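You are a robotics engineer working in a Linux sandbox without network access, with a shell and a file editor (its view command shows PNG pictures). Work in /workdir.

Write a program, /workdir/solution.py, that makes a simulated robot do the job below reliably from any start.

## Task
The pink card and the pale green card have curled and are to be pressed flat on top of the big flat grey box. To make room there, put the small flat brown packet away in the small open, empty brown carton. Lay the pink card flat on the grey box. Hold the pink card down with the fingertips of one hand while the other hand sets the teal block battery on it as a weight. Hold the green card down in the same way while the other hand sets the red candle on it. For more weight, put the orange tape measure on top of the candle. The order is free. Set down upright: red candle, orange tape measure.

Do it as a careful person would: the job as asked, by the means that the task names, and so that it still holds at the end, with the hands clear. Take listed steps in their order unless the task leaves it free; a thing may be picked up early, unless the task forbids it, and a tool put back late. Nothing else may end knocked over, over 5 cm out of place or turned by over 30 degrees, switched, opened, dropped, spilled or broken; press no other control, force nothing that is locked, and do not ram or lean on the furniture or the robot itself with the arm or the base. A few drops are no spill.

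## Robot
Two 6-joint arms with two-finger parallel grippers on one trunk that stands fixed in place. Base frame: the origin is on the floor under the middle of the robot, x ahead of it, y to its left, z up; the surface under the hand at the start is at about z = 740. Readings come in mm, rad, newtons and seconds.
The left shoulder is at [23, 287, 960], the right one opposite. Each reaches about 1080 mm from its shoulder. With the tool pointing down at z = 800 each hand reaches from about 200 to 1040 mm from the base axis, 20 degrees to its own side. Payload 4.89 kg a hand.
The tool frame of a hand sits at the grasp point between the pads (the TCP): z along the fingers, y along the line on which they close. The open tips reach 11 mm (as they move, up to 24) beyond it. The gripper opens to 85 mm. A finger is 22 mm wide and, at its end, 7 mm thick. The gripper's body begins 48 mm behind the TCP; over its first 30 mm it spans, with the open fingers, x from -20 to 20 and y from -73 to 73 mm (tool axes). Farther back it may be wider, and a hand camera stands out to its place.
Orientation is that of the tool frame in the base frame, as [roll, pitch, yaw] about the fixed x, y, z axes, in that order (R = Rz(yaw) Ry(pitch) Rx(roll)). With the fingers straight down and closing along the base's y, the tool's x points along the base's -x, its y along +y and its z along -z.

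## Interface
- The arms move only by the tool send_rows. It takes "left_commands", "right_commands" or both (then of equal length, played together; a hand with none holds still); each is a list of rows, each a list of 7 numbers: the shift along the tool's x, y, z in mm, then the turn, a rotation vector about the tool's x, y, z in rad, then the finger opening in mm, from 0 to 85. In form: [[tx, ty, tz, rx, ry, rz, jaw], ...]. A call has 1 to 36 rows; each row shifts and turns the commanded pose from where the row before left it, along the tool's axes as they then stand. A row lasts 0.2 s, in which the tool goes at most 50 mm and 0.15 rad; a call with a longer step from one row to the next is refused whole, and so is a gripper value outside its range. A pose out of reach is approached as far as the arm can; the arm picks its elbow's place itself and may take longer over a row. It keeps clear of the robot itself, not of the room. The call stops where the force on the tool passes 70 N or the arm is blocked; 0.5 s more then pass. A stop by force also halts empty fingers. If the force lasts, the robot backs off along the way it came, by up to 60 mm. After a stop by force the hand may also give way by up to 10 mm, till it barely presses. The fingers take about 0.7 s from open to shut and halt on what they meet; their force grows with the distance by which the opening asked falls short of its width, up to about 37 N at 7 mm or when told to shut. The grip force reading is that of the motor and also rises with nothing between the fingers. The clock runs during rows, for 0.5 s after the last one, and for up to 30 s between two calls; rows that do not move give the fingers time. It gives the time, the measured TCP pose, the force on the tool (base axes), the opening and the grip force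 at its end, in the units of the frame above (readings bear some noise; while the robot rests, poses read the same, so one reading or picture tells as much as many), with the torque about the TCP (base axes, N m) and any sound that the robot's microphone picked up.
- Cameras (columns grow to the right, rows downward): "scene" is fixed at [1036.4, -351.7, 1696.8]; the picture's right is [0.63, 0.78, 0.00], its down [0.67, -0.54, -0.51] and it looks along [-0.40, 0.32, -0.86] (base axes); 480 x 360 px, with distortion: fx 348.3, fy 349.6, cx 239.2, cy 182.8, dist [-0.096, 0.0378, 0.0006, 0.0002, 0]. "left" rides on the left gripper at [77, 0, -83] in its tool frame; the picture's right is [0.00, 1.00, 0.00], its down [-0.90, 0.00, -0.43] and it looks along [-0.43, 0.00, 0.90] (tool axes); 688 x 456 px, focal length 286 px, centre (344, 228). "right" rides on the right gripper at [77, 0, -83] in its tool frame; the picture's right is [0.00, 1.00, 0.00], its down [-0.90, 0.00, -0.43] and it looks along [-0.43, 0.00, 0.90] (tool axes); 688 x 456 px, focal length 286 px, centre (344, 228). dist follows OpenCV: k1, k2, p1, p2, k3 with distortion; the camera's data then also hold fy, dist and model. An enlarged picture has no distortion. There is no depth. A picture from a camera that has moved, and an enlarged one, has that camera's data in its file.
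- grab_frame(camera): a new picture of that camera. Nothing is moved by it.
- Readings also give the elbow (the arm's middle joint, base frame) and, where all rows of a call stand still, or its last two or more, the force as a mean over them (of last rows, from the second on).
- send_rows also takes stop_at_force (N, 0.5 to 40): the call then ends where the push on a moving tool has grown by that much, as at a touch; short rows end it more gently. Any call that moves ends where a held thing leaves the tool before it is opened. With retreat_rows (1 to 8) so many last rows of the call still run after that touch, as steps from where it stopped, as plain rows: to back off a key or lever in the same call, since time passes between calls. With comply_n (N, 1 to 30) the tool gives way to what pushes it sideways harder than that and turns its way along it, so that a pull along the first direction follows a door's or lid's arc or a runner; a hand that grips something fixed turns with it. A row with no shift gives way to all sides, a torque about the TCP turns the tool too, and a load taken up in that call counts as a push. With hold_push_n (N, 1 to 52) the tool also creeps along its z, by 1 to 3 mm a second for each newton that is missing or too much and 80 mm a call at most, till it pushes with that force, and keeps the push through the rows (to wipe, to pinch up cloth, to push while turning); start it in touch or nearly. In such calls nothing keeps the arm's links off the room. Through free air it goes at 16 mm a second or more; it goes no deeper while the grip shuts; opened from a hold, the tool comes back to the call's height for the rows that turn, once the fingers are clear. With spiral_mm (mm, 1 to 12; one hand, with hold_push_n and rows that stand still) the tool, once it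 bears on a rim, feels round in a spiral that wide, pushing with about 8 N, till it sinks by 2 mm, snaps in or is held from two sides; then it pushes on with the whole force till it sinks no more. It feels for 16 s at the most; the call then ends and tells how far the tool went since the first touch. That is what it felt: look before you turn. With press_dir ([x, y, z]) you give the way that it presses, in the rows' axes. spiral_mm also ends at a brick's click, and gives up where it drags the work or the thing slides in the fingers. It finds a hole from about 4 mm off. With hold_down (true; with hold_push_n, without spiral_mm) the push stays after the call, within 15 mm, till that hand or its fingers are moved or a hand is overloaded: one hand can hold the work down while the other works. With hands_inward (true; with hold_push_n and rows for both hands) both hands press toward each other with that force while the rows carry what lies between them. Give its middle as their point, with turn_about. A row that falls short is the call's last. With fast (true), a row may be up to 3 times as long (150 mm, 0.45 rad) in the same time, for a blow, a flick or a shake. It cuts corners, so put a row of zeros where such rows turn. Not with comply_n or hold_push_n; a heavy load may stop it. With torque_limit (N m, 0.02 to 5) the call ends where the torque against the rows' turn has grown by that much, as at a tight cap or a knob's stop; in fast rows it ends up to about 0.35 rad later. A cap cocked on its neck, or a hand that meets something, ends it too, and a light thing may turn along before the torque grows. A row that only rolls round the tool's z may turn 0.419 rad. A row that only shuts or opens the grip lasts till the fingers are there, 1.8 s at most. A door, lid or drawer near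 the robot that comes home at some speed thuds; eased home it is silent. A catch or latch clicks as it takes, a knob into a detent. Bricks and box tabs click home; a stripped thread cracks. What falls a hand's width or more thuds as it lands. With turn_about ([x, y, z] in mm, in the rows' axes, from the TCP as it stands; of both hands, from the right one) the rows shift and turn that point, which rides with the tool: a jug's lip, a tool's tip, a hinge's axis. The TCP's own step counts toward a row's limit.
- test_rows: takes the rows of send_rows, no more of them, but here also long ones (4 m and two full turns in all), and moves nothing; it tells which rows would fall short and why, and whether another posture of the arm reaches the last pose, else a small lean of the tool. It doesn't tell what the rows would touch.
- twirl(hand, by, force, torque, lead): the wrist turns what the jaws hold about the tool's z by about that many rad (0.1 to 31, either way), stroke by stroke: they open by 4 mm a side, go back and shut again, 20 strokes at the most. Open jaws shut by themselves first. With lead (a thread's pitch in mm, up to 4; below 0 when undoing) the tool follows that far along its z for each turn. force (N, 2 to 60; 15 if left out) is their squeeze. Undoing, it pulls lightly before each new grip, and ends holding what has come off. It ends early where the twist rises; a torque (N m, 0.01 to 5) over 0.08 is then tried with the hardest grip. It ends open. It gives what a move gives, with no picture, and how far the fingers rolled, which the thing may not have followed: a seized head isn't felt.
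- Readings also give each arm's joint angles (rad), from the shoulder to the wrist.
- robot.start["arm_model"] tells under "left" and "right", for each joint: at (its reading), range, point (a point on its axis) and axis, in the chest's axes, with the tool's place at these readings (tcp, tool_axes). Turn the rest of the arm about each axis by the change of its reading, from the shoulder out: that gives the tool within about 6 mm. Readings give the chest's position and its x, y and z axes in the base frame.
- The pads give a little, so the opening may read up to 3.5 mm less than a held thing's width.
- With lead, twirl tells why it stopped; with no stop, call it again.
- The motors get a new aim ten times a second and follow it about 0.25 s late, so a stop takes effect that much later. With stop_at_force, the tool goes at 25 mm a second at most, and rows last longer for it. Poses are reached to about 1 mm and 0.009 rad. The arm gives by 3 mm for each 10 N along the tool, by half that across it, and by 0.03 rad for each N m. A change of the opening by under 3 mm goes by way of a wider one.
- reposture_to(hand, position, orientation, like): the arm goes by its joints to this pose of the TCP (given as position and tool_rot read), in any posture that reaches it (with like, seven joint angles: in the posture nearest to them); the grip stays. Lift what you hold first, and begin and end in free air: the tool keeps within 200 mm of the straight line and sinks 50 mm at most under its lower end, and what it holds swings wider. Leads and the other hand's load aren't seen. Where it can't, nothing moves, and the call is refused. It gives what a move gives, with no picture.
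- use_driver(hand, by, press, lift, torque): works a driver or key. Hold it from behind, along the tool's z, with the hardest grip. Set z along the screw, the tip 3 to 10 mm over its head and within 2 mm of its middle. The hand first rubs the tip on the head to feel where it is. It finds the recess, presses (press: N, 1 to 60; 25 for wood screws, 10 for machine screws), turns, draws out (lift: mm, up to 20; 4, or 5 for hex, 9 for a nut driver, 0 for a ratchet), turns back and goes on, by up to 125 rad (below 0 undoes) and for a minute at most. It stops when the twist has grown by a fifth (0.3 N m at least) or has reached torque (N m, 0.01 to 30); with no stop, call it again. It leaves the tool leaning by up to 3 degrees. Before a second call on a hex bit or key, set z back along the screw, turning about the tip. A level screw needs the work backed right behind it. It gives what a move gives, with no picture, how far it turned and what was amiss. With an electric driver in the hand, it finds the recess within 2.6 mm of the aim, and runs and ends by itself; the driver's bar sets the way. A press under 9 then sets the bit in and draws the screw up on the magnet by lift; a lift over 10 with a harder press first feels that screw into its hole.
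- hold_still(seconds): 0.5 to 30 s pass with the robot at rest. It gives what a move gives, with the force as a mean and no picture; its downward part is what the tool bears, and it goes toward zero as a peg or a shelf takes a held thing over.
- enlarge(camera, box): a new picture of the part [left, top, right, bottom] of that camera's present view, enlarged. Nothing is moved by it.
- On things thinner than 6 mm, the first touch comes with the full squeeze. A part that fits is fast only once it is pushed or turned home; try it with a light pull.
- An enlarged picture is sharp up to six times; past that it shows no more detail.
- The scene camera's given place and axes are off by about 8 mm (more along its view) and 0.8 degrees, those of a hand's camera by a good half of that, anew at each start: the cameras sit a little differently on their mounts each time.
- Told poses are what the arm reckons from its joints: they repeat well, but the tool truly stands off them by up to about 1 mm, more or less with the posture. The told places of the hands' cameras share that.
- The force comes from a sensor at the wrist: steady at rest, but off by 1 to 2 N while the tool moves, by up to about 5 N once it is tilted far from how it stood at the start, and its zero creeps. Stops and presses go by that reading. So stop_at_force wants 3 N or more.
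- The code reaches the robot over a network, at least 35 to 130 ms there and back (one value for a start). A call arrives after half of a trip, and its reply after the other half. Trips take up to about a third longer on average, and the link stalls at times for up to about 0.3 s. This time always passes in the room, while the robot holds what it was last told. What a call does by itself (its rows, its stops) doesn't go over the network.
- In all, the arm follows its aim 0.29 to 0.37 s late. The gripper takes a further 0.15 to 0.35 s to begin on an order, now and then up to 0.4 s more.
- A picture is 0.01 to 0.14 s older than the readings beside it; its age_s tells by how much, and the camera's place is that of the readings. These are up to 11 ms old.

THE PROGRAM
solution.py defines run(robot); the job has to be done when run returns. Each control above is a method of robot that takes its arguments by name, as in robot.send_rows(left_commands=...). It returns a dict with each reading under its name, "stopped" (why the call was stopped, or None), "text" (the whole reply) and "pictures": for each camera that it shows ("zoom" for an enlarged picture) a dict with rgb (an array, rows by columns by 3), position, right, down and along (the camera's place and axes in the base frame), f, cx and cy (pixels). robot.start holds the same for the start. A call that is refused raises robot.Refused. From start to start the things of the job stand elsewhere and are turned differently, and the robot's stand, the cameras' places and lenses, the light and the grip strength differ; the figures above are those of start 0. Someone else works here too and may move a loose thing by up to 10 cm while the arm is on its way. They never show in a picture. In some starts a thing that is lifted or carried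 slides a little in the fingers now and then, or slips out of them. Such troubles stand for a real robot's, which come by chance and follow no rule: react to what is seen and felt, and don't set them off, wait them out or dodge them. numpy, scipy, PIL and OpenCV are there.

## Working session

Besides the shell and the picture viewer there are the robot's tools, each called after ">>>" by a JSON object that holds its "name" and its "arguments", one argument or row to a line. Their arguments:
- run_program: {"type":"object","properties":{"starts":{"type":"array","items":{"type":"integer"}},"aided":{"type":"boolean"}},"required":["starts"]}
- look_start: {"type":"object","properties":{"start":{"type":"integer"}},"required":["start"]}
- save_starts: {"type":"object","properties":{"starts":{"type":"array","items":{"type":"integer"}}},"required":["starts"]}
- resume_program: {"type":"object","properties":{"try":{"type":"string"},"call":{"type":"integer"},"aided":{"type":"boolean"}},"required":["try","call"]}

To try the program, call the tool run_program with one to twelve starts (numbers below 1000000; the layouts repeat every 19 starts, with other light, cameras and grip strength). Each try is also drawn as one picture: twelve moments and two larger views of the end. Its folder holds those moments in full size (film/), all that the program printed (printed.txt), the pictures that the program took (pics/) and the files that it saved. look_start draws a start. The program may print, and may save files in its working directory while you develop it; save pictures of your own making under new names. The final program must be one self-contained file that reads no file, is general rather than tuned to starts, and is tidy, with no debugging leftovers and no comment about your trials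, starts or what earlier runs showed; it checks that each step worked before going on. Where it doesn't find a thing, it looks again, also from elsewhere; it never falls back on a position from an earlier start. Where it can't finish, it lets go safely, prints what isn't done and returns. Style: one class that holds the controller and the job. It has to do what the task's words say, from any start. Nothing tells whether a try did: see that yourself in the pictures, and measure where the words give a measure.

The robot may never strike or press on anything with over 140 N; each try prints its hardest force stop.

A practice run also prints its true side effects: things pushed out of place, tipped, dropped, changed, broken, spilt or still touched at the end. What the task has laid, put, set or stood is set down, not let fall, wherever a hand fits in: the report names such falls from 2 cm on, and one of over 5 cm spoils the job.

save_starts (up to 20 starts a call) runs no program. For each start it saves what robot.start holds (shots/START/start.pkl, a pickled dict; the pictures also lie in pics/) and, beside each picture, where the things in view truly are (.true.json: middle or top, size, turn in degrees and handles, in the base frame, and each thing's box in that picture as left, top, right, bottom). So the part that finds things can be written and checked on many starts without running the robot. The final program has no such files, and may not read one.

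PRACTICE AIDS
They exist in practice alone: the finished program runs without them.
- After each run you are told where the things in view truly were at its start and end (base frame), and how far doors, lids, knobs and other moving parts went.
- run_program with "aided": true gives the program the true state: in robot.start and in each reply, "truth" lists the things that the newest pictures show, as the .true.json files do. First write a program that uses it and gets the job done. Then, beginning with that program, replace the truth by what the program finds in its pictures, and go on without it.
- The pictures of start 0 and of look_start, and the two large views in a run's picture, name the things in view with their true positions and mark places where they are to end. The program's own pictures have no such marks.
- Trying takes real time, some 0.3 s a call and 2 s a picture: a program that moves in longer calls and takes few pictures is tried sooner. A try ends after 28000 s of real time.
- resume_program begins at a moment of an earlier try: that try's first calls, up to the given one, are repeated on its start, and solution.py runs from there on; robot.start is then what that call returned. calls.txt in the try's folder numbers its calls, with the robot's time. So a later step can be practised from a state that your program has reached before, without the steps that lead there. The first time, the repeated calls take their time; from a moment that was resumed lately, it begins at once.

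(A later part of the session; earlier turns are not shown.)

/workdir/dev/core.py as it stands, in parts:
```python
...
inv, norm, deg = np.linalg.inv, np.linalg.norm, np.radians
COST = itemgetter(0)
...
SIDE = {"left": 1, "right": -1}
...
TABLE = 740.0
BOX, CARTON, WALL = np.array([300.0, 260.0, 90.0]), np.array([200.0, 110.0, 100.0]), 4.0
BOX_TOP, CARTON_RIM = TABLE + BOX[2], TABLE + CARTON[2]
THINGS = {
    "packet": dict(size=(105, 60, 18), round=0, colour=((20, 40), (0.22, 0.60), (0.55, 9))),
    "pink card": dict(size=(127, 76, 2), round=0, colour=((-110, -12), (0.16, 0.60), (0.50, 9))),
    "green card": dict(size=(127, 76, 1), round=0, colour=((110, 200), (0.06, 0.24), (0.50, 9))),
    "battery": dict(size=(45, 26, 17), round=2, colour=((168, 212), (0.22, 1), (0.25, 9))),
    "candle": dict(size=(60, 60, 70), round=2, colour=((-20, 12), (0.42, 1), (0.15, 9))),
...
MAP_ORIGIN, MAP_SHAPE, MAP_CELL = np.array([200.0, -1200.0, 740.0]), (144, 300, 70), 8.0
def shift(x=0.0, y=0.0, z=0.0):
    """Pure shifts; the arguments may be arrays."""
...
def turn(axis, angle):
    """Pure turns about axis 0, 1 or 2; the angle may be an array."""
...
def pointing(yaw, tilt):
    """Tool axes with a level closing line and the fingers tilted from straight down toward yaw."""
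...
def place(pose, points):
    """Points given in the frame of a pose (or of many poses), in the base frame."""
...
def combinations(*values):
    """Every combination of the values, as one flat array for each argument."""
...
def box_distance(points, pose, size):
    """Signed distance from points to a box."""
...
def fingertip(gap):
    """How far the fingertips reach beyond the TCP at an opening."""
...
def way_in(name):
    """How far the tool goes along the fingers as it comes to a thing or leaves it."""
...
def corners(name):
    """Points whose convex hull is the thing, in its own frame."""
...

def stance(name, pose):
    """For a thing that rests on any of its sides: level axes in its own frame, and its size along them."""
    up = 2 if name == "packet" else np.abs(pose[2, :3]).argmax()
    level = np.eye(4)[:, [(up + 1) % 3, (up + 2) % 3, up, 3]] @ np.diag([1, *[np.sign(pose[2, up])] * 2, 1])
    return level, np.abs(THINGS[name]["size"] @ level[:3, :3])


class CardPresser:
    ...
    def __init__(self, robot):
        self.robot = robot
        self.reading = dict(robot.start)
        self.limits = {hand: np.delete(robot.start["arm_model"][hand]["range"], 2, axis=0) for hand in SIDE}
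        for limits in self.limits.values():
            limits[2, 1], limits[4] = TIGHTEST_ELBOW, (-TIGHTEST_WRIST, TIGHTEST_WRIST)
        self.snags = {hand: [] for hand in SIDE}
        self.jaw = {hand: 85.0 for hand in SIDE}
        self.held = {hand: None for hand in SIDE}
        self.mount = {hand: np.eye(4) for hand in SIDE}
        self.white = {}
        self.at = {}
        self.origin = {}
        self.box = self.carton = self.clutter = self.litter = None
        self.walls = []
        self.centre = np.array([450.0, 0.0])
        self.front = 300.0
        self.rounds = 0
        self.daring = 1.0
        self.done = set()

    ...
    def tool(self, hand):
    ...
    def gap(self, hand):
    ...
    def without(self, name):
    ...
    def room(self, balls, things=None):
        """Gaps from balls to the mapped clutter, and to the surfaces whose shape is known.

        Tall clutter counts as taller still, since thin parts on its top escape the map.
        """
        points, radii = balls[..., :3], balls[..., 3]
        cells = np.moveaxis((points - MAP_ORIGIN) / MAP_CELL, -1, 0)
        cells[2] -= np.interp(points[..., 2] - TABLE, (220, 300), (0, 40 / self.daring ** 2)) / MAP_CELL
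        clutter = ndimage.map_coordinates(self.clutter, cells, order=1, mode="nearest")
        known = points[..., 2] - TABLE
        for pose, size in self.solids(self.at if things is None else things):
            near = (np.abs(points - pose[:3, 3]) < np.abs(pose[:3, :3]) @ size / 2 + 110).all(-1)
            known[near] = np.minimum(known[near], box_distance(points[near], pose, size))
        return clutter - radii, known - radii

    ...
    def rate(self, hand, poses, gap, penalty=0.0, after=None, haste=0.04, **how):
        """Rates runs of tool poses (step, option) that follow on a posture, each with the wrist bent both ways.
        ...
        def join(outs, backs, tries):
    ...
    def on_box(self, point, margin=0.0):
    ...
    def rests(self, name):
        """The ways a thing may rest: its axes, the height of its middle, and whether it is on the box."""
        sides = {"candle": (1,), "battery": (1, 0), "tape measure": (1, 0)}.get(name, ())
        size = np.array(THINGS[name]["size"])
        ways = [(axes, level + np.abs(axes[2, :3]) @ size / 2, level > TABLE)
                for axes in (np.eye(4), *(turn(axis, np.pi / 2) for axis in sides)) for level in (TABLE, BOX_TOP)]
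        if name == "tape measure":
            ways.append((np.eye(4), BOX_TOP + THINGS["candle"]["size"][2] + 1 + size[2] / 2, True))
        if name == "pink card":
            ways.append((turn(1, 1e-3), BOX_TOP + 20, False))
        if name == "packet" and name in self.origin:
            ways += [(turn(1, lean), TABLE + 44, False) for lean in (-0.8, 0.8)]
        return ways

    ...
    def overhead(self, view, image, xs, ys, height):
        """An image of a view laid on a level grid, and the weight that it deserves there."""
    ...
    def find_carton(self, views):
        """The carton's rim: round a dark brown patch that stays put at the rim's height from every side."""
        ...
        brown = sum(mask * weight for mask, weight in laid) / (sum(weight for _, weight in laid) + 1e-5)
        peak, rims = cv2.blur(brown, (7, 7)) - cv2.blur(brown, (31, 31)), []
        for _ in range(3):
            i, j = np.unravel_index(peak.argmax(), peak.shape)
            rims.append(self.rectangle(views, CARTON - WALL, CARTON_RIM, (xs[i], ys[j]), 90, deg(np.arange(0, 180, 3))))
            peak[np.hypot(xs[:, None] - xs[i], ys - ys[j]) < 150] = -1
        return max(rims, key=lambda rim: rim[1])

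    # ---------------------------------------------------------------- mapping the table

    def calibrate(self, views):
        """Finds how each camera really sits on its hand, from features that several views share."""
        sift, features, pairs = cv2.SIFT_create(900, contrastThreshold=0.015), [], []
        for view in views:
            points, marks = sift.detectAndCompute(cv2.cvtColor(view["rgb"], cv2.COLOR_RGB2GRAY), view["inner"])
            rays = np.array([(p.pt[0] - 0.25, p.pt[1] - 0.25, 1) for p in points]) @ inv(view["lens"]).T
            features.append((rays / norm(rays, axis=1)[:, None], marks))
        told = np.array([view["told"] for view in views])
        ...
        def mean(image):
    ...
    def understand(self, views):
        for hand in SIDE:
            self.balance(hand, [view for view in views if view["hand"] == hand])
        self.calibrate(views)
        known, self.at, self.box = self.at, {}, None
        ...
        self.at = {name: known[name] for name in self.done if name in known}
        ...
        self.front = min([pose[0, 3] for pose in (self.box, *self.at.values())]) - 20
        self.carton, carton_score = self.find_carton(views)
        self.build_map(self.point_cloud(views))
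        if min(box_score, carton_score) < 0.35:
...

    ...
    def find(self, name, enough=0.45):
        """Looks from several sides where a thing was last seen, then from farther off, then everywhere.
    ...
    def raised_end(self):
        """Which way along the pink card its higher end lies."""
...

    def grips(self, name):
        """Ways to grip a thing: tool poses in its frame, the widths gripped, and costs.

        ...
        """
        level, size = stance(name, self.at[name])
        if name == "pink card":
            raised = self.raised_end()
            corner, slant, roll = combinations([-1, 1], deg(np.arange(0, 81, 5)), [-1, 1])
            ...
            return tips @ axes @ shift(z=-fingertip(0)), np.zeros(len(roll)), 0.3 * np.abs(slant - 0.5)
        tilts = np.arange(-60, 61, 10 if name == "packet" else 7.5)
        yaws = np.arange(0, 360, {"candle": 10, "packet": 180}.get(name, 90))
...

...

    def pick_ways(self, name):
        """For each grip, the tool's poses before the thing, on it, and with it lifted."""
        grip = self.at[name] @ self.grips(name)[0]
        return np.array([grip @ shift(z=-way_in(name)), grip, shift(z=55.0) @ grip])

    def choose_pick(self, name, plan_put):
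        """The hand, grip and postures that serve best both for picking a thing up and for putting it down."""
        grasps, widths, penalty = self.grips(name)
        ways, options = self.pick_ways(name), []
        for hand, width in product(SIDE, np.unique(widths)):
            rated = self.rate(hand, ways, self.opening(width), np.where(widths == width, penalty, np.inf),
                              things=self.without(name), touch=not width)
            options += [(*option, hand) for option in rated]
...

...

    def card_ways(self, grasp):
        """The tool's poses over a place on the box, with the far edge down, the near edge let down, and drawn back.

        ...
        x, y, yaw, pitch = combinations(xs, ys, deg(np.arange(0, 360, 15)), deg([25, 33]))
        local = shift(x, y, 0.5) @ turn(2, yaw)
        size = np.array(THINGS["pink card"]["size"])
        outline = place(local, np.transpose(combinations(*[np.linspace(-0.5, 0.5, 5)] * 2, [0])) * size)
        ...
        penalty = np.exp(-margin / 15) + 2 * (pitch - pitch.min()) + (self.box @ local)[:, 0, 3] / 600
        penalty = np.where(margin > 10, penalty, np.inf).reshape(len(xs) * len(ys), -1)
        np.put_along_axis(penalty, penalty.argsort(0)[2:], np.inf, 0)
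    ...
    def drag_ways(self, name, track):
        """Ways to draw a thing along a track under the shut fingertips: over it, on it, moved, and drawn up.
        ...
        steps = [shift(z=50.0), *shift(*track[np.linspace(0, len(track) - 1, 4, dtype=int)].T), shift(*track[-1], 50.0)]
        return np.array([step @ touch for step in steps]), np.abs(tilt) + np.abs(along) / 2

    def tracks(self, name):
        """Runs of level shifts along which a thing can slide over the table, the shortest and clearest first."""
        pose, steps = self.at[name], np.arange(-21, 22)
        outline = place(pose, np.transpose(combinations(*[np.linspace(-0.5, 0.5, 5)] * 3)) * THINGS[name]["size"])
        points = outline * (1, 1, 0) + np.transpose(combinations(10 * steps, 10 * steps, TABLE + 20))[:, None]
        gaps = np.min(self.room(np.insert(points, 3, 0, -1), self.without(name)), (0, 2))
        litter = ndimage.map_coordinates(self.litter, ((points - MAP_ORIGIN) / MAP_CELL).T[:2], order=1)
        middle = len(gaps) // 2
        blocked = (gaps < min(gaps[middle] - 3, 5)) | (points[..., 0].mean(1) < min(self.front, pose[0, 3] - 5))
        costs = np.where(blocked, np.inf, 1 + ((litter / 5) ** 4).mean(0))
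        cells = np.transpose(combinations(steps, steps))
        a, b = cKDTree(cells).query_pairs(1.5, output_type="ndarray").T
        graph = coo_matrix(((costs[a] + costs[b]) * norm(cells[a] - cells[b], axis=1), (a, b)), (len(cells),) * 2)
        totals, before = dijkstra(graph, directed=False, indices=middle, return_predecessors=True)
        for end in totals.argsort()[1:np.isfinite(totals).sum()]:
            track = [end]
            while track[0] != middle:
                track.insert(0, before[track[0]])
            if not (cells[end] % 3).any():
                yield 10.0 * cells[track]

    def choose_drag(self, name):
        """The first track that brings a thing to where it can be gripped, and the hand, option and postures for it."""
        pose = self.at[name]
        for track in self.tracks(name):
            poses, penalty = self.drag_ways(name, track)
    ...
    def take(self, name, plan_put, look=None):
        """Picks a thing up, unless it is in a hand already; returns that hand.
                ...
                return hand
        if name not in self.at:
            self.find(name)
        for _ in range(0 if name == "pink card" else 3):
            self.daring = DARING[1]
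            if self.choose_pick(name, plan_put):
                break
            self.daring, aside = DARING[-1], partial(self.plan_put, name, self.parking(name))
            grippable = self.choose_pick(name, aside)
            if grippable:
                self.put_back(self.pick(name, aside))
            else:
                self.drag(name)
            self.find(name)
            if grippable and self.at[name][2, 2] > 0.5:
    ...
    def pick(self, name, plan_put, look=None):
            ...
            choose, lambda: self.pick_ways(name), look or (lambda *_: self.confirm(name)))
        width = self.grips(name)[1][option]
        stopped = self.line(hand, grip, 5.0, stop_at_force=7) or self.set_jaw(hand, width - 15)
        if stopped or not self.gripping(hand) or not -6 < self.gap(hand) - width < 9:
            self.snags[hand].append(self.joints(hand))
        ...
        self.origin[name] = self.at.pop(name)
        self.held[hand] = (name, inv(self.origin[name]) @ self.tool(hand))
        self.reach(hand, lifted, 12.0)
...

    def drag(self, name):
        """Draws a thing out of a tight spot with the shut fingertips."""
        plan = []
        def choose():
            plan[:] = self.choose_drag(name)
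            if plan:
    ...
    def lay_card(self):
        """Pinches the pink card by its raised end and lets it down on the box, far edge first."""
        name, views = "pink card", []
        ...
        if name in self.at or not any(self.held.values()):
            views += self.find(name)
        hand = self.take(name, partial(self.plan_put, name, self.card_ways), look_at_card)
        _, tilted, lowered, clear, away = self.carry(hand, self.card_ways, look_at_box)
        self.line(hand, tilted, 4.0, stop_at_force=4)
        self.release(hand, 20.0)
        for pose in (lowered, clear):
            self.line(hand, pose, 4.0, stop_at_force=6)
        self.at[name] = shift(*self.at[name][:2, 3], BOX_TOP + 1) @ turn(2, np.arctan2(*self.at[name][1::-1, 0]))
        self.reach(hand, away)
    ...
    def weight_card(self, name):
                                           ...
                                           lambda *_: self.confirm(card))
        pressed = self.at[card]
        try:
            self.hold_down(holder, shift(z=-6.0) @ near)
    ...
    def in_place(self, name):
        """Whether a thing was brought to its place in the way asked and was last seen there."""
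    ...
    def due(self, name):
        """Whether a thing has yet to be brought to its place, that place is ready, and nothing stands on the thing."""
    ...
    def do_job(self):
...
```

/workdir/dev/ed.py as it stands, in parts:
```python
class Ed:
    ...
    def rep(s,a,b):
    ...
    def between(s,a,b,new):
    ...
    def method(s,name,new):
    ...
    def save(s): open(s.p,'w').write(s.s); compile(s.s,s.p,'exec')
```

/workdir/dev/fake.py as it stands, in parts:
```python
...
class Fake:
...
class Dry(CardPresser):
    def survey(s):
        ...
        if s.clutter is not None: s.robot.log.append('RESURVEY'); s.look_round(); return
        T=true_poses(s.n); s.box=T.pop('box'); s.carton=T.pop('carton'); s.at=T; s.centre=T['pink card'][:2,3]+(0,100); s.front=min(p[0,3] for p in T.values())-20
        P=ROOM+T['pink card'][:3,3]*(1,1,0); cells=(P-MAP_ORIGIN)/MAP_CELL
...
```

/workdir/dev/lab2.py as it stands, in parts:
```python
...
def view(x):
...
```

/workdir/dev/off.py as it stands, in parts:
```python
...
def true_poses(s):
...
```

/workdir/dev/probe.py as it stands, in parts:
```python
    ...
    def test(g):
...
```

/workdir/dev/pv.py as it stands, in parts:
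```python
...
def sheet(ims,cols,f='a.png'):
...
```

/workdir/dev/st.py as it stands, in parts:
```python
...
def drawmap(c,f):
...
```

```bash
cd /workdir/dev; python3 - <<'E'
from ed import *
e=Ed()
e.rep('''        self.front = 300.0
''','''        self.front, self.edge = 300.0, 0.0
''')
e.rep('''        known = points[..., 2] - TABLE
''','''        above, beyond = points[..., 2] - TABLE, np.maximum(self.edge - points[..., 0], 0)
        known = np.where(beyond > 0, np.minimum(np.hypot(beyond, np.maximum(above, 0)), above + 60), above)
''')
e.rep('''    # ---------------------------------------------------------------- mapping the table
''','''    def find_edge(self, views):
        """Where the table ends toward the robot, to be safe a little nearer: the plainest line across at its height."""
        xs, ys = np.arange(180, self.front + 60, 2.0), self.centre[1] + np.arange(-600, 500, 4.0)
        laid = [self.overhead(view, np.log(view["rgb"] + np.float32(15)), xs, ys, TABLE) for view in views]
        steps = sum(np.gradient(cv2.blur(image, (15, 3)), axis=0) * weight[..., None] for image, weight in laid)
        return xs[np.median(norm(steps, axis=-1) / (sum(weight for _, weight in laid) + 1e-9), 1).argmax()] - 3

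    # ---------------------------------------------------------------- mapping the table
''')
e.rep('''        self.carton, carton_score = self.find_carton(views)
''','''        self.edge = self.find_edge(views)
        self.carton, carton_score = self.find_carton(views)
''')
e.rep('''    def grips(self, name):
''','''    def lies_flat(self, name):
        """Whether a thing is the pink card and lies so low and level that no finger gets under it."""
        return name == "pink card" and min(abs(self.at[name][2, 3] - level) for level in (TABLE, BOX_TOP)) < 5

    def pinches(self):
        """Ways to pinch the pink card by a corner that is raised or overhangs, with the pads flat on it."""
        name, size = "pink card", THINGS["pink card"]["size"]
        ends = [-1, 1] if self.lies_flat(name) else [self.raised_end()]
        end, corner, slant, roll = combinations(ends, [-1, 1], deg(np.arange(0, 86, 5)), [-1, 1])
        tips = shift(end * (size[0] / 2 - 12), corner * (size[1] / 2 - 11), 0.5)
        axes = pointing(np.pi / 2 * (1 + end) + end * corner * slant, deg(91)) @ turn(2, roll * np.pi / 2)
        under = place(self.at[name] @ tips, [(0, 0, -6)])
        free = self.room(np.insert(under, 3, 5, -1), self.without(name))[1][:, 0] > 0
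        return tips @ axes @ shift(z=-fingertip(0)), np.zeros(len(end)), np.where(free, 0.3 * abs(slant - 0.5), np.inf)

    def grips(self, name):
''')
e.between('''        level, size = stance(name, self.at[name])
        if name == "pink card":
            raised''','''        tilts = np.arange(-60, 61, 10 if''','''        if name == "pink card":
            return self.pinches()
        level, size = stance(name, self.at[name])
''')
e.method('pick_ways','''
    def pick_ways(self, name):
        """For each grip, the tool's poses before the thing, on it, and with it lifted.

        At a card that lies flat the fingers slope down, and it swings in line with them as it is lifted.
        """
        grip, lift = self.at[name] @ self.grips(name)[0], 55.0
        if self.lies_flat(name):
            slope = turn(0, np.sign(grip[:, 2, 1]) * deg(28))
            grip, lift = grip @ shift(z=fingertip(0)) @ slope @ shift(z=-fingertip(0)), 110.0
        return np.array([grip @ shift(z=-way_in(name)), grip, shift(z=lift) @ grip])
''')
e.rep("things=self.without(name), touch=not width)","things=self.without(name), touch=not width and not self.lies_flat(name))")
e.rep('''        width = self.grips(name)[1][option]
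        stopped''','''        grasp, width, _ = (part[option] for part in self.grips(name))
        stopped''')
e.rep("self.held[hand] = (name, inv(self.origin[name]) @ self.tool(hand))","self.held[hand] = (name, grasp @ inv(grip) @ self.tool(hand))")
e.rep("not -6 < self.gap(hand) - width < 9:","not -6 < self.gap(hand) - width < 12:")
# margins on the box
e.between('''        local = shift(x, y, 0.5) @ turn(2, yaw)
        size = np.array(THINGS["pink card"]''','''        penalty = np.where(margin > 10''','''        spots = self.box @ shift(x, y, 0.5) @ turn(2, yaw)
        flat, margin = spots @ grasp, self.card_margin(spots, self.without("pink card"))
        penalty = np.exp(-margin / 15) + 2 * (pitch - pitch.min()) + spots[:, 0, 3] / 600
''')
e.rep('''    def card_ways(self, grasp):
''','''    def card_margin(self, pose, things):
        """How far a card in a pose (or in many) stays within the edges of the box and clear of things."""
        outline = place(pose, lattice("pink card")[2::5])
        margin = (BOX[:2] / 2 - np.abs(place(inv(self.box), outline)[..., :2])).min((-2, -1))
        for name, where in things.items():
            margin = np.minimum(margin, box_distance(outline, where, np.add(THINGS[name]["size"], (0, 0, 40))).min(-1))
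        return margin

    def card_ways(self, grasp):
''')
e.rep('''def stance(name, pose):
''','''def lattice(name):
    """Five by five by five points that fill a thing, in its own frame."""
    return np.transpose(combinations(*[np.linspace(-0.5, 0.5, 5)] * 3)) * THINGS[name]["size"]


def stance(name, pose):
''')
e.rep('''        return np.array([step @ touch for step in steps]), np.abs(tilt) + np.abs(along) / 2
''','''        backed = spots[:, 0, 3] + track[:, 0].min() > self.edge + 15
        return np.array([step @ touch for step in steps]), np.where(backed, np.abs(tilt) + np.abs(along) / 2, np.inf)
''')
e.method('tracks','''
    def tracks(self, name):
        """Runs of level shifts along which a thing can slide, the shortest and clearest first.

        Only the card goes up to the table's edge, so far that its middle stays on the table.
        """
        pose, cells = self.at[name], np.transpose(combinations(*[np.arange(-21, 22)] * 2))
        outline, middle, card = place(pose, lattice(name)), len(cells) // 2, self.lies_flat(name)
        limit = min((self.edge + 17 if card else self.front) - pose[0, 3], 0)
        shifts = np.maximum(10.0 * cells, (limit, -np.inf))
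        points = outline * (1, 1, 0) + np.insert(shifts, 2, outline[:, 2].min() + 20, 1)[:, None]
        gaps = np.min(self.room(np.insert(points, 3, 0, -1), self.without(name)), (0, 2))
        litter = ndimage.map_coordinates(self.litter, ((points - MAP_ORIGIN) / MAP_CELL).T[:2], order=1)
        blocked = (gaps < min(gaps[middle] - 3, 5)) | (10 * cells[:, 0] <= limit - 10)
        costs = np.where(blocked, np.inf, 1 + ((litter / 5) ** 4).mean(0))
        a, b = cKDTree(cells).query_pairs(1.5, output_type="ndarray").T
        graph = coo_matrix(((costs[a] + costs[b]) * norm(cells[a] - cells[b], axis=1), (a, b)), (len(cells),) * 2)
        totals, before = dijkstra(graph, directed=False, indices=middle, return_predecessors=True)
        for end in totals.argsort()[1:np.isfinite(totals).sum()]:
            track = [end]
            while track[0] != middle:
                track.insert(0, before[track[0]])
            if shifts[end, 0] == limit if card and not self.on_box(pose[:3, 3]) else not (cells[end] % 3).any():
                yield shifts[track]
''')
e.method('choose_drag','''
    def choose_drag(self, name, good):
        """The first track that brings a thing to a good place, and the hand, option and postures for it."""
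        pose = self.at[name]
        for track in self.tracks(name):
            self.at[name] = shift(*track[-1]) @ pose
            arrived, self.at[name] = good(), pose
            if arrived:
                poses, penalty = self.drag_ways(name, track)
                options = [(cost, hand, *way) for hand in SIDE
                           for cost, *way in self.rate(hand, poses, 0.0, penalty, things=self.without(name))[:1]]
                if options:
                    return track, *min(options, key=COST)[1:]
        return ()
''')
e.rep('''    def drag(self, name):
        """Draws a thing out of a tight spot with the shut fingertips."""''','''    def drag(self, name, good):
        """Draws a thing with the shut fingertips to the nearest place that passes a test."""''')
e.rep("plan[:] = self.choose_drag(name)","plan[:] = self.choose_drag(name, good)")
e.rep('''        for _ in range(0 if name == "pink card" else 3):''','''        for _ in range(3 if name != "pink card" or self.lies_flat(name) else 0):''')
e.rep('''            grippable = self.choose_pick(name, aside)
''','''            grippable = name != "pink card" and self.choose_pick(name, aside)
''')
e.rep('''                self.drag(name)
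''','''                self.drag(name, partial(self.choose_pick, name, lambda *_: (0,)))
''')
e.rep('''        """Pinches the pink card by its raised end and lets it down on the box, far edge first."""''','''        """Pinches the pink card by a free corner and lets it down on the box, far edge first.

        If it lies on the box already, it is only slid to where it has room.
        """''')
e.rep('''            views += self.find(name)
        hand = self.take(''','''            views += self.find(name)
            if self.lies_flat(name) and self.on_box(self.at[name][:3, 3]):
                self.done.add(name)
                if not self.in_place(name):
                    self.drag(name, lambda: self.card_margin(self.at[name], self.without(name)) > 8)
                    self.find(name)
                return
        hand = self.take(''')
e.rep('''        if name not in self.at:
            return False
        outline = place(self.at[name], corners(name))
        return np.abs(outline[:, 2] - BOX_TOP).max() < 5 and all(self.on_box(point, -15) for point in outline)
''','''        if name not in self.at or np.abs(place(self.at[name], corners(name))[:, 2] - BOX_TOP).max() > 5:
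            return False
        cards = {card: pose for card, pose in self.without(name).items() if card == "green card"}
        return name == "green card" or name in self.done and self.card_margin(self.at[name], cards) > -8
''')
e.rep('''        pressed = self.at[card]
''','''        if not self.due(name):
            raise RuntimeError(f"the {card} no longer lies where it should")
        pressed = self.at[card]
''')
e.save()
E
awk 'length>120{print FILENAME": "FNR}' core.py; grep -n "on_box(" core.py; sed -i 's/s.front=min(p\[0,3\] for p in T.values())-20/s.front=min(p[0,3] for p in T.values())-20; s.edge=T["pink card"][0,3]-108/' fake.py; cat tail.py
```

```text
403:            level = BOX_TOP if self.on_box(spot) else TABLE
721:    def on_box(self, point, margin=0.0):
758:                        spots += [spot] if anywhere or self.on_box(spot) == boxed else []
1415:            if shifts[end, 0] == limit if card and not self.on_box(pose[:3, 3]) else not (cells[end] % 3).any():
1657:            if self.lies_flat(name) and self.on_box(self.at[name][:3, 3]):


# ---- development logging
import time as _time, pickle as _pickle, traceback as _tb
np.set_printoptions(precision=2, suppress=True, linewidth=200)
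_NAMES = {'packet': 'flat packet', 'pink card': 'index card', 'green card': 'green index card', 'battery': 'teal nine volt battery', 'candle': 'red pillar candle', 'tape measure': 'orange tape measure'}
_LOG = open('log.txt', 'w')
_STATE = dict(depth=0, calls=0, truth={})


def _fmt(a):
    if isinstance(a, np.ndarray) and a.shape == (4, 4):
        return '<%s y%.0f z%s>' % (a[:3, 3].round(1).tolist(), np.degrees(np.arctan2(a[1, 0], a[0, 0])), a[:3, 2].round(2).tolist())
    if isinstance(a, np.ndarray): return str(a) if a.size <= 6 else 'A'
    if isinstance(a, (float, np.floating)): return '%.2f' % a
    if isinstance(a, (list, tuple)): return '[' + ','.join(_fmt(x) for x in a[:8]) + ']' if not (a and isinstance(a[0], dict)) else '%dv' % len(a)
    if isinstance(a, dict) or callable(a): return '.'
    return str(a)


def _log(c, *a):
    print('%6.1f #%-3d %s%s' % (c.reading['time'], _STATE['calls'], ' ' * _STATE['depth'], ' '.join(map(str, a))), file=_LOG, flush=True)


def _wrap(name, after=None, quiet=False):
    inner = getattr(CardPresser, name)

    def outer(c, *a, **k):
        if not quiet: _log(c, name, *[_fmt(x) for x in a])
        _STATE['depth'] += 1
        try: r = inner(c, *a, **k)
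        except Exception as ex:
            if not getattr(ex, 'told', 0): _log(c, '!!', name, repr(ex), '' if isinstance(ex, RuntimeError) else _tb.format_exc()); ex.told = 1
            raise
        finally: _STATE['depth'] -= 1
        if after: _log(c, '=' + name, after(c, a, r))
        return r
    setattr(CardPresser, name, outer)


def _true(n):
    t = _STATE['truth'].get(_NAMES.get(n))
    return ' TRUE %s y%s t%s' % (t.get('centre'), t.get('yaw'), t.get('tilt')) if t else ''


def _hand(c, h): return '%s %s gap %.1f F%s' % (h, _fmt(c.tool(h)), c.gap(h), c.reading[h + '_force'])


def _dump(c, a, r):
    _pickle.dump({k: v for k, v in c.__dict__.items() if k not in ('robot', 'reading', 'clutter')} | dict(heights=(c.clutter == 0).sum(2).astype(np.uint8)), open('state%d.pkl' % _STATE['calls'], 'wb'))
    return ' '.join(n + _fmt(p) for n, p in c.at.items()) + ' box' + _fmt(c.box) + ' carton' + _fmt(c.carton)


for _n in ('stow_packet', 'lay_card', 'weight_card', 'top_candle', 'take', 'carry', 'find', 'make_way', 'look_round', 'put_back', 'drag', 'inspect', 'work_on'):
    if hasattr(CardPresser, _n): _wrap(_n)
_wrap('understand', _dump)
_wrap('settle', lambda c, a, r: _fmt(r), True)
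_wrap('travel', lambda c, a, r: _hand(c, a[0]) + ' q%s' % c.joints(a[0]), True)
_wrap('watch', lambda c, a, r: r, True)
_wrap('track', lambda c, a, r: '%s %s %s' % (a[0], bool(r), _fmt(c.at.get(a[0]))) + _true(a[0]) + ' [%.2f]' % r, True)
_wrap('check_grasp', lambda c, a, r: _fmt(c.tool(a[0]) @ inv(c.held[a[0]][1])) + _true(c.held[a[0]][0]) + ' ' + _STATE.get('scores', ''), True)
_wrap('track_carton', lambda c, a, r: _fmt(c.carton), True)
_wrap('track_box', lambda c, a, r: _fmt(c.box), True)
_wrap('set_jaw', lambda c, a, r: '%s ' % _fmt(a[1]) + _hand(c, a[0]), True)
_wrap('touch_down', lambda c, a, r: _fmt(r) + ' ' + _hand(c, a[0]), True)
_wrap('hold_down', lambda c, a, r: _hand(c, a[0]), True)
_fit = CardPresser.fit


def _fit2(c, *a, **k):
    r = _fit(c, *a, **k); _STATE['scores'] = '[%.2f]' % r[0]; return r


CardPresser.fit = _fit2


class _Spy:
    def __init__(s, robot): s.r = robot; s.start = robot.start; s.Refused = robot.Refused

    def __getattr__(s, name):
        def call(**k):
            _STATE['calls'] += 1
            r = getattr(s.r, name)(**k)
            t = r.get('truth') or []
            for x in (t['things'] if isinstance(t, dict) else t): _STATE['truth'][x['name']] = x
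            if r.get('stopped') or 'sound' in r.get('text', '').lower() or 'thud' in r.get('text', ''): _log(s.c, '  stop:', r.get('stopped'), '|', [l for l in r['text'].split('\n') if 'sound' in l.lower() or 'thud' in l])
            if name != 'grab_frame': print(_STATE['calls'], name, {a: b for a, b in k.items() if 'commands' not in a}, r['text'].replace('\n', ' '), file=_TEXT, flush=True)
            return r
        return call


_TEXT = open('texts.txt', 'w')


def run(robot):
    spy = _Spy(robot); spy.c = c = CardPresser(spy)
    try: c.do_job()
    except Exception: print(_tb.format_exc())
    _log(c, 'end cpu', _time.process_time())
```

```bash
cd /workdir/dev; cat > mc3.py <<'E'
from fake import *
import io,contextlib
class D(Dry):
    def survey(s):
        first=s.clutter is None; super().survey()
        if not first: return
        rng=np.random.default_rng(s.seed); c0=s.at.pop('pink card'); s.at.pop('packet'); s.done={'packet'}; s.origin['pink card']=c0
        while 1:
            k=rng.uniform(0,1.1); xy=c0[:2,3]+k*(s.box[:2,3]-c0[:2,3])+rng.normal(0,70,2)
            on=s.on_box((*xy,0)); p=shift(*xy,831 if on else 741)@turn(2,rng.uniform(0,6.3))
            if on!=ONBOX: continue
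            if on: break
            pts=place(p,lattice('pink card'))+(0,0,20)
            if xy[0]>s.edge+20 and np.min(s.room(np.insert(pts,3,0,-1)))>2: break
        s.at['pink card']=p; s.p0=p
    def due(s,n): return n=='pink card' and super().due(n)
    def inspect(s): pass
    def drag(s,name,good):
        a=s.at[name]; super().drag(name,good); s.robot.log.append('Drag%s'%(s.at[name]-a)[:2,3].round())
    def work_on(s,name,step,tries):
        if tries<1: super().work_on(name,step,tries)
ONBOX=bool(int(sys.argv[1]))
if __name__=='__main__':
  for seed in map(int,sys.argv[2:]):
    n=seed%19; r=Fake(n); c=D(r); c.n=n; c.seed=seed; t=time.time()
    with contextlib.redirect_stdout(io.StringIO()) as o: c.do_job()
    c0=c.origin['pink card'] if 0 else true_poses(n)['pink card']
    print(seed,'edge%.0f'%c.edge,(c.p0-c0)[:2,3].round(),'y%.0f'%np.degrees(np.arctan2(c.p0[1,0],c.p0[0,0])),'OK' if c.in_place('pink card') else 'FAIL','cpu%.0f'%(time.time()-t),r.worst[:2],' '.join(r.log),[l for l in o.getvalue().split('\n')[:-2]],flush=True)
E
export OMP_NUM_THREADS=1; (timeout 550 python3 mc3.py 0 $(seq 0 2 37) > o1.txt 2>&1 & SRC=11 timeout 550 python3 mc3.py 0 $(seq 1 2 37) > o2.txt 2>&1; wait; cat o1.txt o2.txt)
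```

```text
0 edge377 [ 47. 177.] y-151 OK cpu6 (35, 'sew') L(t15 y150 cu) Drag[-138.  -20.] R(t63 y59 F) R(t66 y42 F) []
2 edge377 [-54. 123.] y31 OK cpu8 (49, 'tin') R(t15 y-135 cu) Drag[-37.  -0.] R(t63 y56 F) R(t66 y55 F) []
4 edge277 [   4. -108.] y-180 OK cpu8 (36, 'tow') R(t15 y45 F) Drag[-95.  -0.] L(t63 y-80 F) L(t66 y-52 F) []
6 edge327 [131. -79.] y82 FAIL cpu3 (62, 'tow')  ['there is no clear way to do the next step']
8 edge327 [  75. -131.] y19 OK cpu5 (31, 'tin') L(t45 y0 F) Drag[-166.   -0.] L(t63 y84) L(t66 y121) []
10 edge377 [ -56. -123.] y-33 OK cpu4 (59, 'tin') L(t63 y-33 F) L(t66 y-32 F) []
12 edge327 [ 19. 115.] y172 OK cpu5 (49, 'tin') L(t0 y0) Drag[-110.   -0.] R(t63 y72 F) R(t66 y71 F) []
14 edge277 [ 78. 222.] y23 FAIL cpu2 (92, 'tin')  ['there is no clear way to do the next step']
16 edge277 [ 165. -118.] y-34 FAIL cpu2 (90, 'tin')  ['there is no clear way to do the next step']
18 edge327 [-59. 101.] y-167 OK cpu12 (54, 'tin') L(t63 y-52 F) L(t66 y-21 F) []
20 edge277 [149. -98.] y154 FAIL cpu2 (79, 'tin')  ['there is no clear way to do the next step']
22 edge327 [ 13. 161.] y-133 FAIL cpu2 (36, 'sew')  ['there is no clear way to do the next step']
24 edge427 [-38. 125.] y15 OK cpu14 (46, 'sew') R(t15 y-135 cu) Drag[-53.  -0.] R(t63 y50 F) R(t66 y32 F) []
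26 edge327 [268. 339.] y170 FAIL cpu2 (48, 'sew')  ['there is no clear way to do the next step']
28 edge377 [147. -75.] y-66 FAIL cpu2 (82, 'tin')  ['there is no clear way to do the next step']
30 edge327 [99. 91.] y-25 OK cpu12 (45, 'tin') L(t15 y-150) Drag[-190.   40.] R(t63 y60 F) R(t66 y36 F) []
32 edge527 [  -9. -145.] y-165 OK cpu10 (36, 'tow') R(t15 y30) Drag[-82.  -0.] R(t63 y75) R(t66 y96) []
34 edge327 [  10. -108.] y174 OK cpu5 (44, 'tin') R(t0 y0) Drag[-101.   -0.] R(t63 y-71) R(t66 y105) []
36 edge327 [  18. -118.] y-155 OK cpu14 (42, 'tow') R(t30 y30 F cu) Drag[-109.  -10.] L(t63 y-60 F) L(t66 y-37 F) []
1 edge277 [-19. -96.] y-2 OK cpu17 (35, 'tin') R(t15 y60 F) Drag[-72. -10.] L(t63 y-82 F) L(t66 y-47 F) []
3 edge327 [  10. -134.] y58 FAIL cpu3 (67, 'tin')  ['there is no clear way to do the next step']
5 edge427 [ 21. 151.] y-63 OK cpu5 (53, 'tin') L(t0 y0) Drag[-112.    0.] L(t63 y-58 F) L(t66 y-28 F) []
7 edge327 [-71.  84.] y-153 OK cpu10 (48, 'sew') L(t63 y-58 F) L(t66 y-35 F) []
9 edge377 [ -53. -137.] y24 OK cpu4 (67, 'tin') R(t15 y105) Drag[-38.  -0.] R(t63 y74) R(t66 y124) []
11 edge327 [157. 117.] y10 FAIL cpu2 (92, 'tin')  ['there is no clear way to do the next step']
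13 edge527 [ 48. 179.] y94 OK cpu8 (50, 'tin') L(t15 y45 cu) Drag[-139.  -20.] L(t63 y-51) L(t58 y-49) []
15 edge327 [-85. -49.] y77 OK cpu5 (30, 'tow') R(t30 y-15) Drag[ -6. 120.] R(t63 y77 F) R(t66 y80 F) []
17 edge327 [ -2. -99.] y2 OK cpu12 (42, 'tin') R(t15 y60) Drag[-89.  -0.] L(t63 y-73 F) L(t66 y-42 F) []
19 edge377 [ 85. 196.] y-136 OK cpu12 (39, 'sew') L(t0 y0) Drag[-176.  -40.] R(t63 y44 F) R(t66 y27 F) []
21 edge377 [ 84. -96.] y-173 OK cpu13 (8, 'tin') R(t15 y165 cu D1.7) Drag[-175.  -80.] L(t63 y-73 F) L(t66 y-35 F) []
23 edge277 [  7. 142.] y79 OK cpu8 (27, 'tin') R(t0 y0) Drag[-98.  20.] R(t63 y79 F) R(t58 y58 F) []
25 edge327 [ 37. 145.] y-25 FAIL cpu23 (53, 'tin') L(t0 y0) Drag[-128.  -20.] L(t63 y-75 F) ['there is no clear way for the left arm']
27 edge327 [  75. -136.] y63 FAIL cpu2 (73, 'tin')  ['there is no clear way to do the next step']
29 edge377 [  -2. -144.] y-19 OK cpu5 (44, 'tin') R(t15 y-0) Drag[-89.   0.] L(t63 y-69 F) L(t66 y-37 F) []
31 edge327 [ 22. 149.] y76 OK cpu5 (51, 'tin') L(t0 y0) Drag[-113.   -0.] R(t63 y66 F) R(t66 y56 F) []
33 edge277 [ -46. -134.] y78 OK cpu7 (49, 'tow') R(t30 y90 cu) Drag[-45.  -0.] R(t63 y73) R(t66 y94) []
35 edge277 [ 59. 173.] y52 FAIL cpu3 (36, 'sew')  ['there is no clear way to do the next step']
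37 edge327 [-75. 127.] y91 OK cpu5 (42, 'tin') L(t15 y-150) Drag[-16.   0.] R(t63 y61 F) R(t66 y59 F) []
```

```bash
cd /workdir/dev; python3 - <<'E'
from ed import *
e=Ed()
e.rep('''        Only the card goes up to the table's edge, so far that its middle stays on the table.
''','''        Only the card may brush things with its ends, and go out over the table's edge till its middle is near that.
''')
e.between('''        gaps = np.min(self.room(np.insert(points, 3, 0, -1), self.without(name)), (0, 2))
''','''        a, b = cKDTree(cells)''','''        gaps = np.min(self.room(np.insert(points, 3, 0, -1), self.without(name)), 0)
        touching = gaps < min(gaps[middle].min() - 3, 5)
        litter = ndimage.map_coordinates(self.litter, ((points - MAP_ORIGIN) / MAP_CELL).T[:2], order=1)
        firm = norm(lattice(name), axis=1) < (35 if card else np.inf)
        blocked = touching[:, firm].any(1) | (10 * cells[:, 0] <= limit - 10)
        costs = np.where(blocked, np.inf, 1 + ((litter / 5) ** 4).mean(0) + 100 * touching.mean(1))
''')
e.rep('''    def on_box(self, point, margin=0.0):
        return bool((np.abs(place(inv(self.box), [point])[0, :2]) < BOX[:2] / 2 - margin).all())''','''    def on_box(self, point):
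        return bool((np.abs(place(inv(self.box), [point])[0, :2]) < BOX[:2] / 2).all())''')
e.save()
E
export OMP_NUM_THREADS=1; (timeout 550 python3 mc3.py 0 6 14 16 20 22 26 28 3 11 27 35 21 > o1.txt 2>&1 & SRC=11 timeout 550 python3 mc3.py 1 $(seq 1 1 30) > o2.txt 2>&1; wait; cat o1.txt o2.txt)
```

```text
6 edge327 [131. -79.] y82 FAIL cpu3 (62, 'tow')  ['there is no clear way to do the next step']
14 edge277 [ 78. 222.] y23 FAIL cpu3 (92, 'tin')  ['there is no clear way to do the next step']
16 edge277 [ 165. -118.] y-34 FAIL cpu2 (90, 'tin')  ['there is no clear way to do the next step']
20 edge277 [149. -98.] y154 FAIL cpu2 (79, 'tin')  ['there is no clear way to do the next step']
22 edge327 [ 13. 161.] y-133 FAIL cpu3 (36, 'sew')  ['there is no clear way to do the next step']
26 edge327 [268. 339.] y170 FAIL cpu2 (48, 'sew')  ['there is no clear way to do the next step']
28 edge377 [147. -75.] y-66 FAIL cpu2 (82, 'tin')  ['there is no clear way to do the next step']
3 edge327 [-67.  80.] y65 OK cpu4 (41, 'tin') R(t63 y60 F) R(t58 y63 F) []
11 edge327 [157. 117.] y10 FAIL cpu2 (92, 'tin')  ['there is no clear way to do the next step']
27 edge327 [  75. -136.] y63 OK cpu7 (37, 'tin') L(t45 y-0 F) Drag[-166.    0.] L(t63 y63) L(t66 y116) []
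35 edge277 [ 59. 173.] y52 FAIL cpu3 (55, 'tin')  ['there is no clear way to do the next step']
21 edge377 [ 21. 144.] y111 OK cpu5 (52, 'tin') L(t0 y0) Drag[-112.  -40.] L(t63 y-64 F) L(t66 y-10 F) []
1 edge277 [190.  91.] y-18 OK cpu2 (103, 'sew')  []
2 edge377 [242.  43.] y20 OK cpu3 (78, 'tow') L(t0 y0) Drag[-60.  -0.] []
3 edge327 [109.  38.] y113 OK cpu3 (46, 'tin') L(t0 y0) Drag[60. -0.] []
4 edge277 [213. 230.] y29 OK cpu3 (50, 'sew') R(t15 y120) Drag[   0. -180.] []
5 edge427 [171.  14.] y103 OK cpu3 (79, 'sew') L(t15 y-120) Drag[90. 90.] []
6 edge327 [297. 215.] y119 OK cpu2 (94, 'sew')  []
7 edge327 [200.  87.] y81 OK cpu3 (48, 'sew') L(t15 y-150) Drag[90. 30.] []
8 edge327 [242.  11.] y135 OK cpu2 (104, 'tin') L(t0 y0) Drag[-30.  30.] []
9 edge377 [274.  52.] y-79 OK cpu3 (96, 'sew') L(t15 y-30) Drag[-60.  90.] []
10 edge377 [226.  -3.] y54 OK cpu2 (82, 'tow')  []
11 edge327 [328. 342.] y-175 OK cpu3 (56, 'mon') R(t30 y60) Drag[ 60. -60.] []
12 edge327 [138.  84.] y65 OK cpu3 (77, 'tin') L(t15 y-150) Drag[60. 90.] []
13 edge527 [318. 148.] y-66 OK cpu2 (82, 'tin') R(t30 y30) Drag[-90.   0.] []
14 edge277 [179. -45.] y-50 OK cpu3 (67, 'tin') R(t0 y0) Drag[150.  90.] []
15 edge327 [235. -16.] y16 OK cpu3 (99, 'sew') L(t15 y-150) Drag[ -0. 180.] []
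16 edge277 [272. 201.] y126 OK cpu3 (88, 'sew') R(t15 y45) Drag[150.  -0.] []
17 edge327 [243.   0.] y133 OK cpu3 (106, 'tow') L(t15 y-120) Drag[-60.  -0.] []
18 edge327 [316. 107.] y-152 OK cpu2 (88, 'sew') L(t0 y0) Drag[-60.  90.] []
19 edge377 [203.  86.] y22 OK cpu2 (83, 'sew') L(t15 y-150) Drag[60. 90.] []
20 edge277 [157. 135.] y-171 OK cpu3 (86, 'sew') L(t15 y-150) Drag[ 30. -60.] []
21 edge377 [114.  13.] y41 OK cpu3 (50, 'tin') L(t0 y0) Drag[90. 90.] []
22 edge327 [191. 150.] y-72 OK cpu3 (111, 'sew') R(t15 y120) Drag[  0. -30.] []
23 edge277 [181.  79.] y41 OK cpu1 (50, 'sew')  []
24 edge427 [190.  18.] y-20 OK cpu3 (79, 'sew') L(t15 y60 cu) Drag[60. 60.] []
25 edge327 [174.   2.] y-29 OK cpu3 (94, 'sew') L(t15 y-150) Drag[120. 150.] []
26 edge327 [203. 134.] y61 OK cpu3 (48, 'sew') R(t0 y0) Drag[90. -0.] []
27 edge327 [259. 130.] y117 OK cpu1 (124, 'tow')  []
28 edge377 [260. 148.] y12 OK cpu2 (113, 'sew') R(t15 y60) Drag[-60.   0.] []
29 edge377 [128.  57.] y67 OK cpu3 (58, 'sew') R(t15 y135) Drag[60.  0.] []
30 edge327 [542. 126.] y40 OK cpu2 (36, 'mon') R(t45 y-15 cu) Drag[-120.  120.] []
```

```bash
cd /workdir/dev; cat > mc3d.py <<'E'
import sys; sys.argv=['x','0']
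from mc3 import *
from st import drawmap
from pv import sheet
ims=[]
for seed in (6,14,16,20,22,26,28,11,35):
    n=seed%19; r=Fake(n); c=D(r); c.n=n; c.seed=seed; c.survey(); c.H=(c.clutter==0).sum(2); c.daring=2.2
    T=list(c.tracks('pink card')); pose=c.at['pink card']; ok=0
    for t in T:
        c.at['pink card']=shift(*t[-1])@pose; ok+=bool(c.choose_pick('pink card',lambda *_:(0,)))
    c.at['pink card']=pose
    print(seed,len(T),ok,[t[-1].round() for t in T[:3]])
    drawmap(c,'a.png'); im=cv2.imread('a.png'); y=int(im.shape[1]-(pose[1,3]+1200)/2); im=cv2.copyMakeBorder(im,0,0,200,200,0)[-330:,y+50:y+350].copy(); cv2.putText(im,str(seed),(5,20),0,.7,(255,255,255),2); ims.append(im)
sheet(ims,5)
E
python3 mc3d.py
```

```text
6 0 0 []
14 21 0 [array([-169.,  -60.]), array([-169.,  -70.]), array([-169.,  -80.])]
16 0 0 []
20 0 0 []
22 25 0 [array([-104.,  -20.]), array([-104.,  -30.]), array([-104.,  -40.])]
26 0 0 []
28 0 0 []
11 0 0 []
35 24 0 [array([-150.,  -30.]), array([-150.,  -40.]), array([-150.,  -20.])]
```

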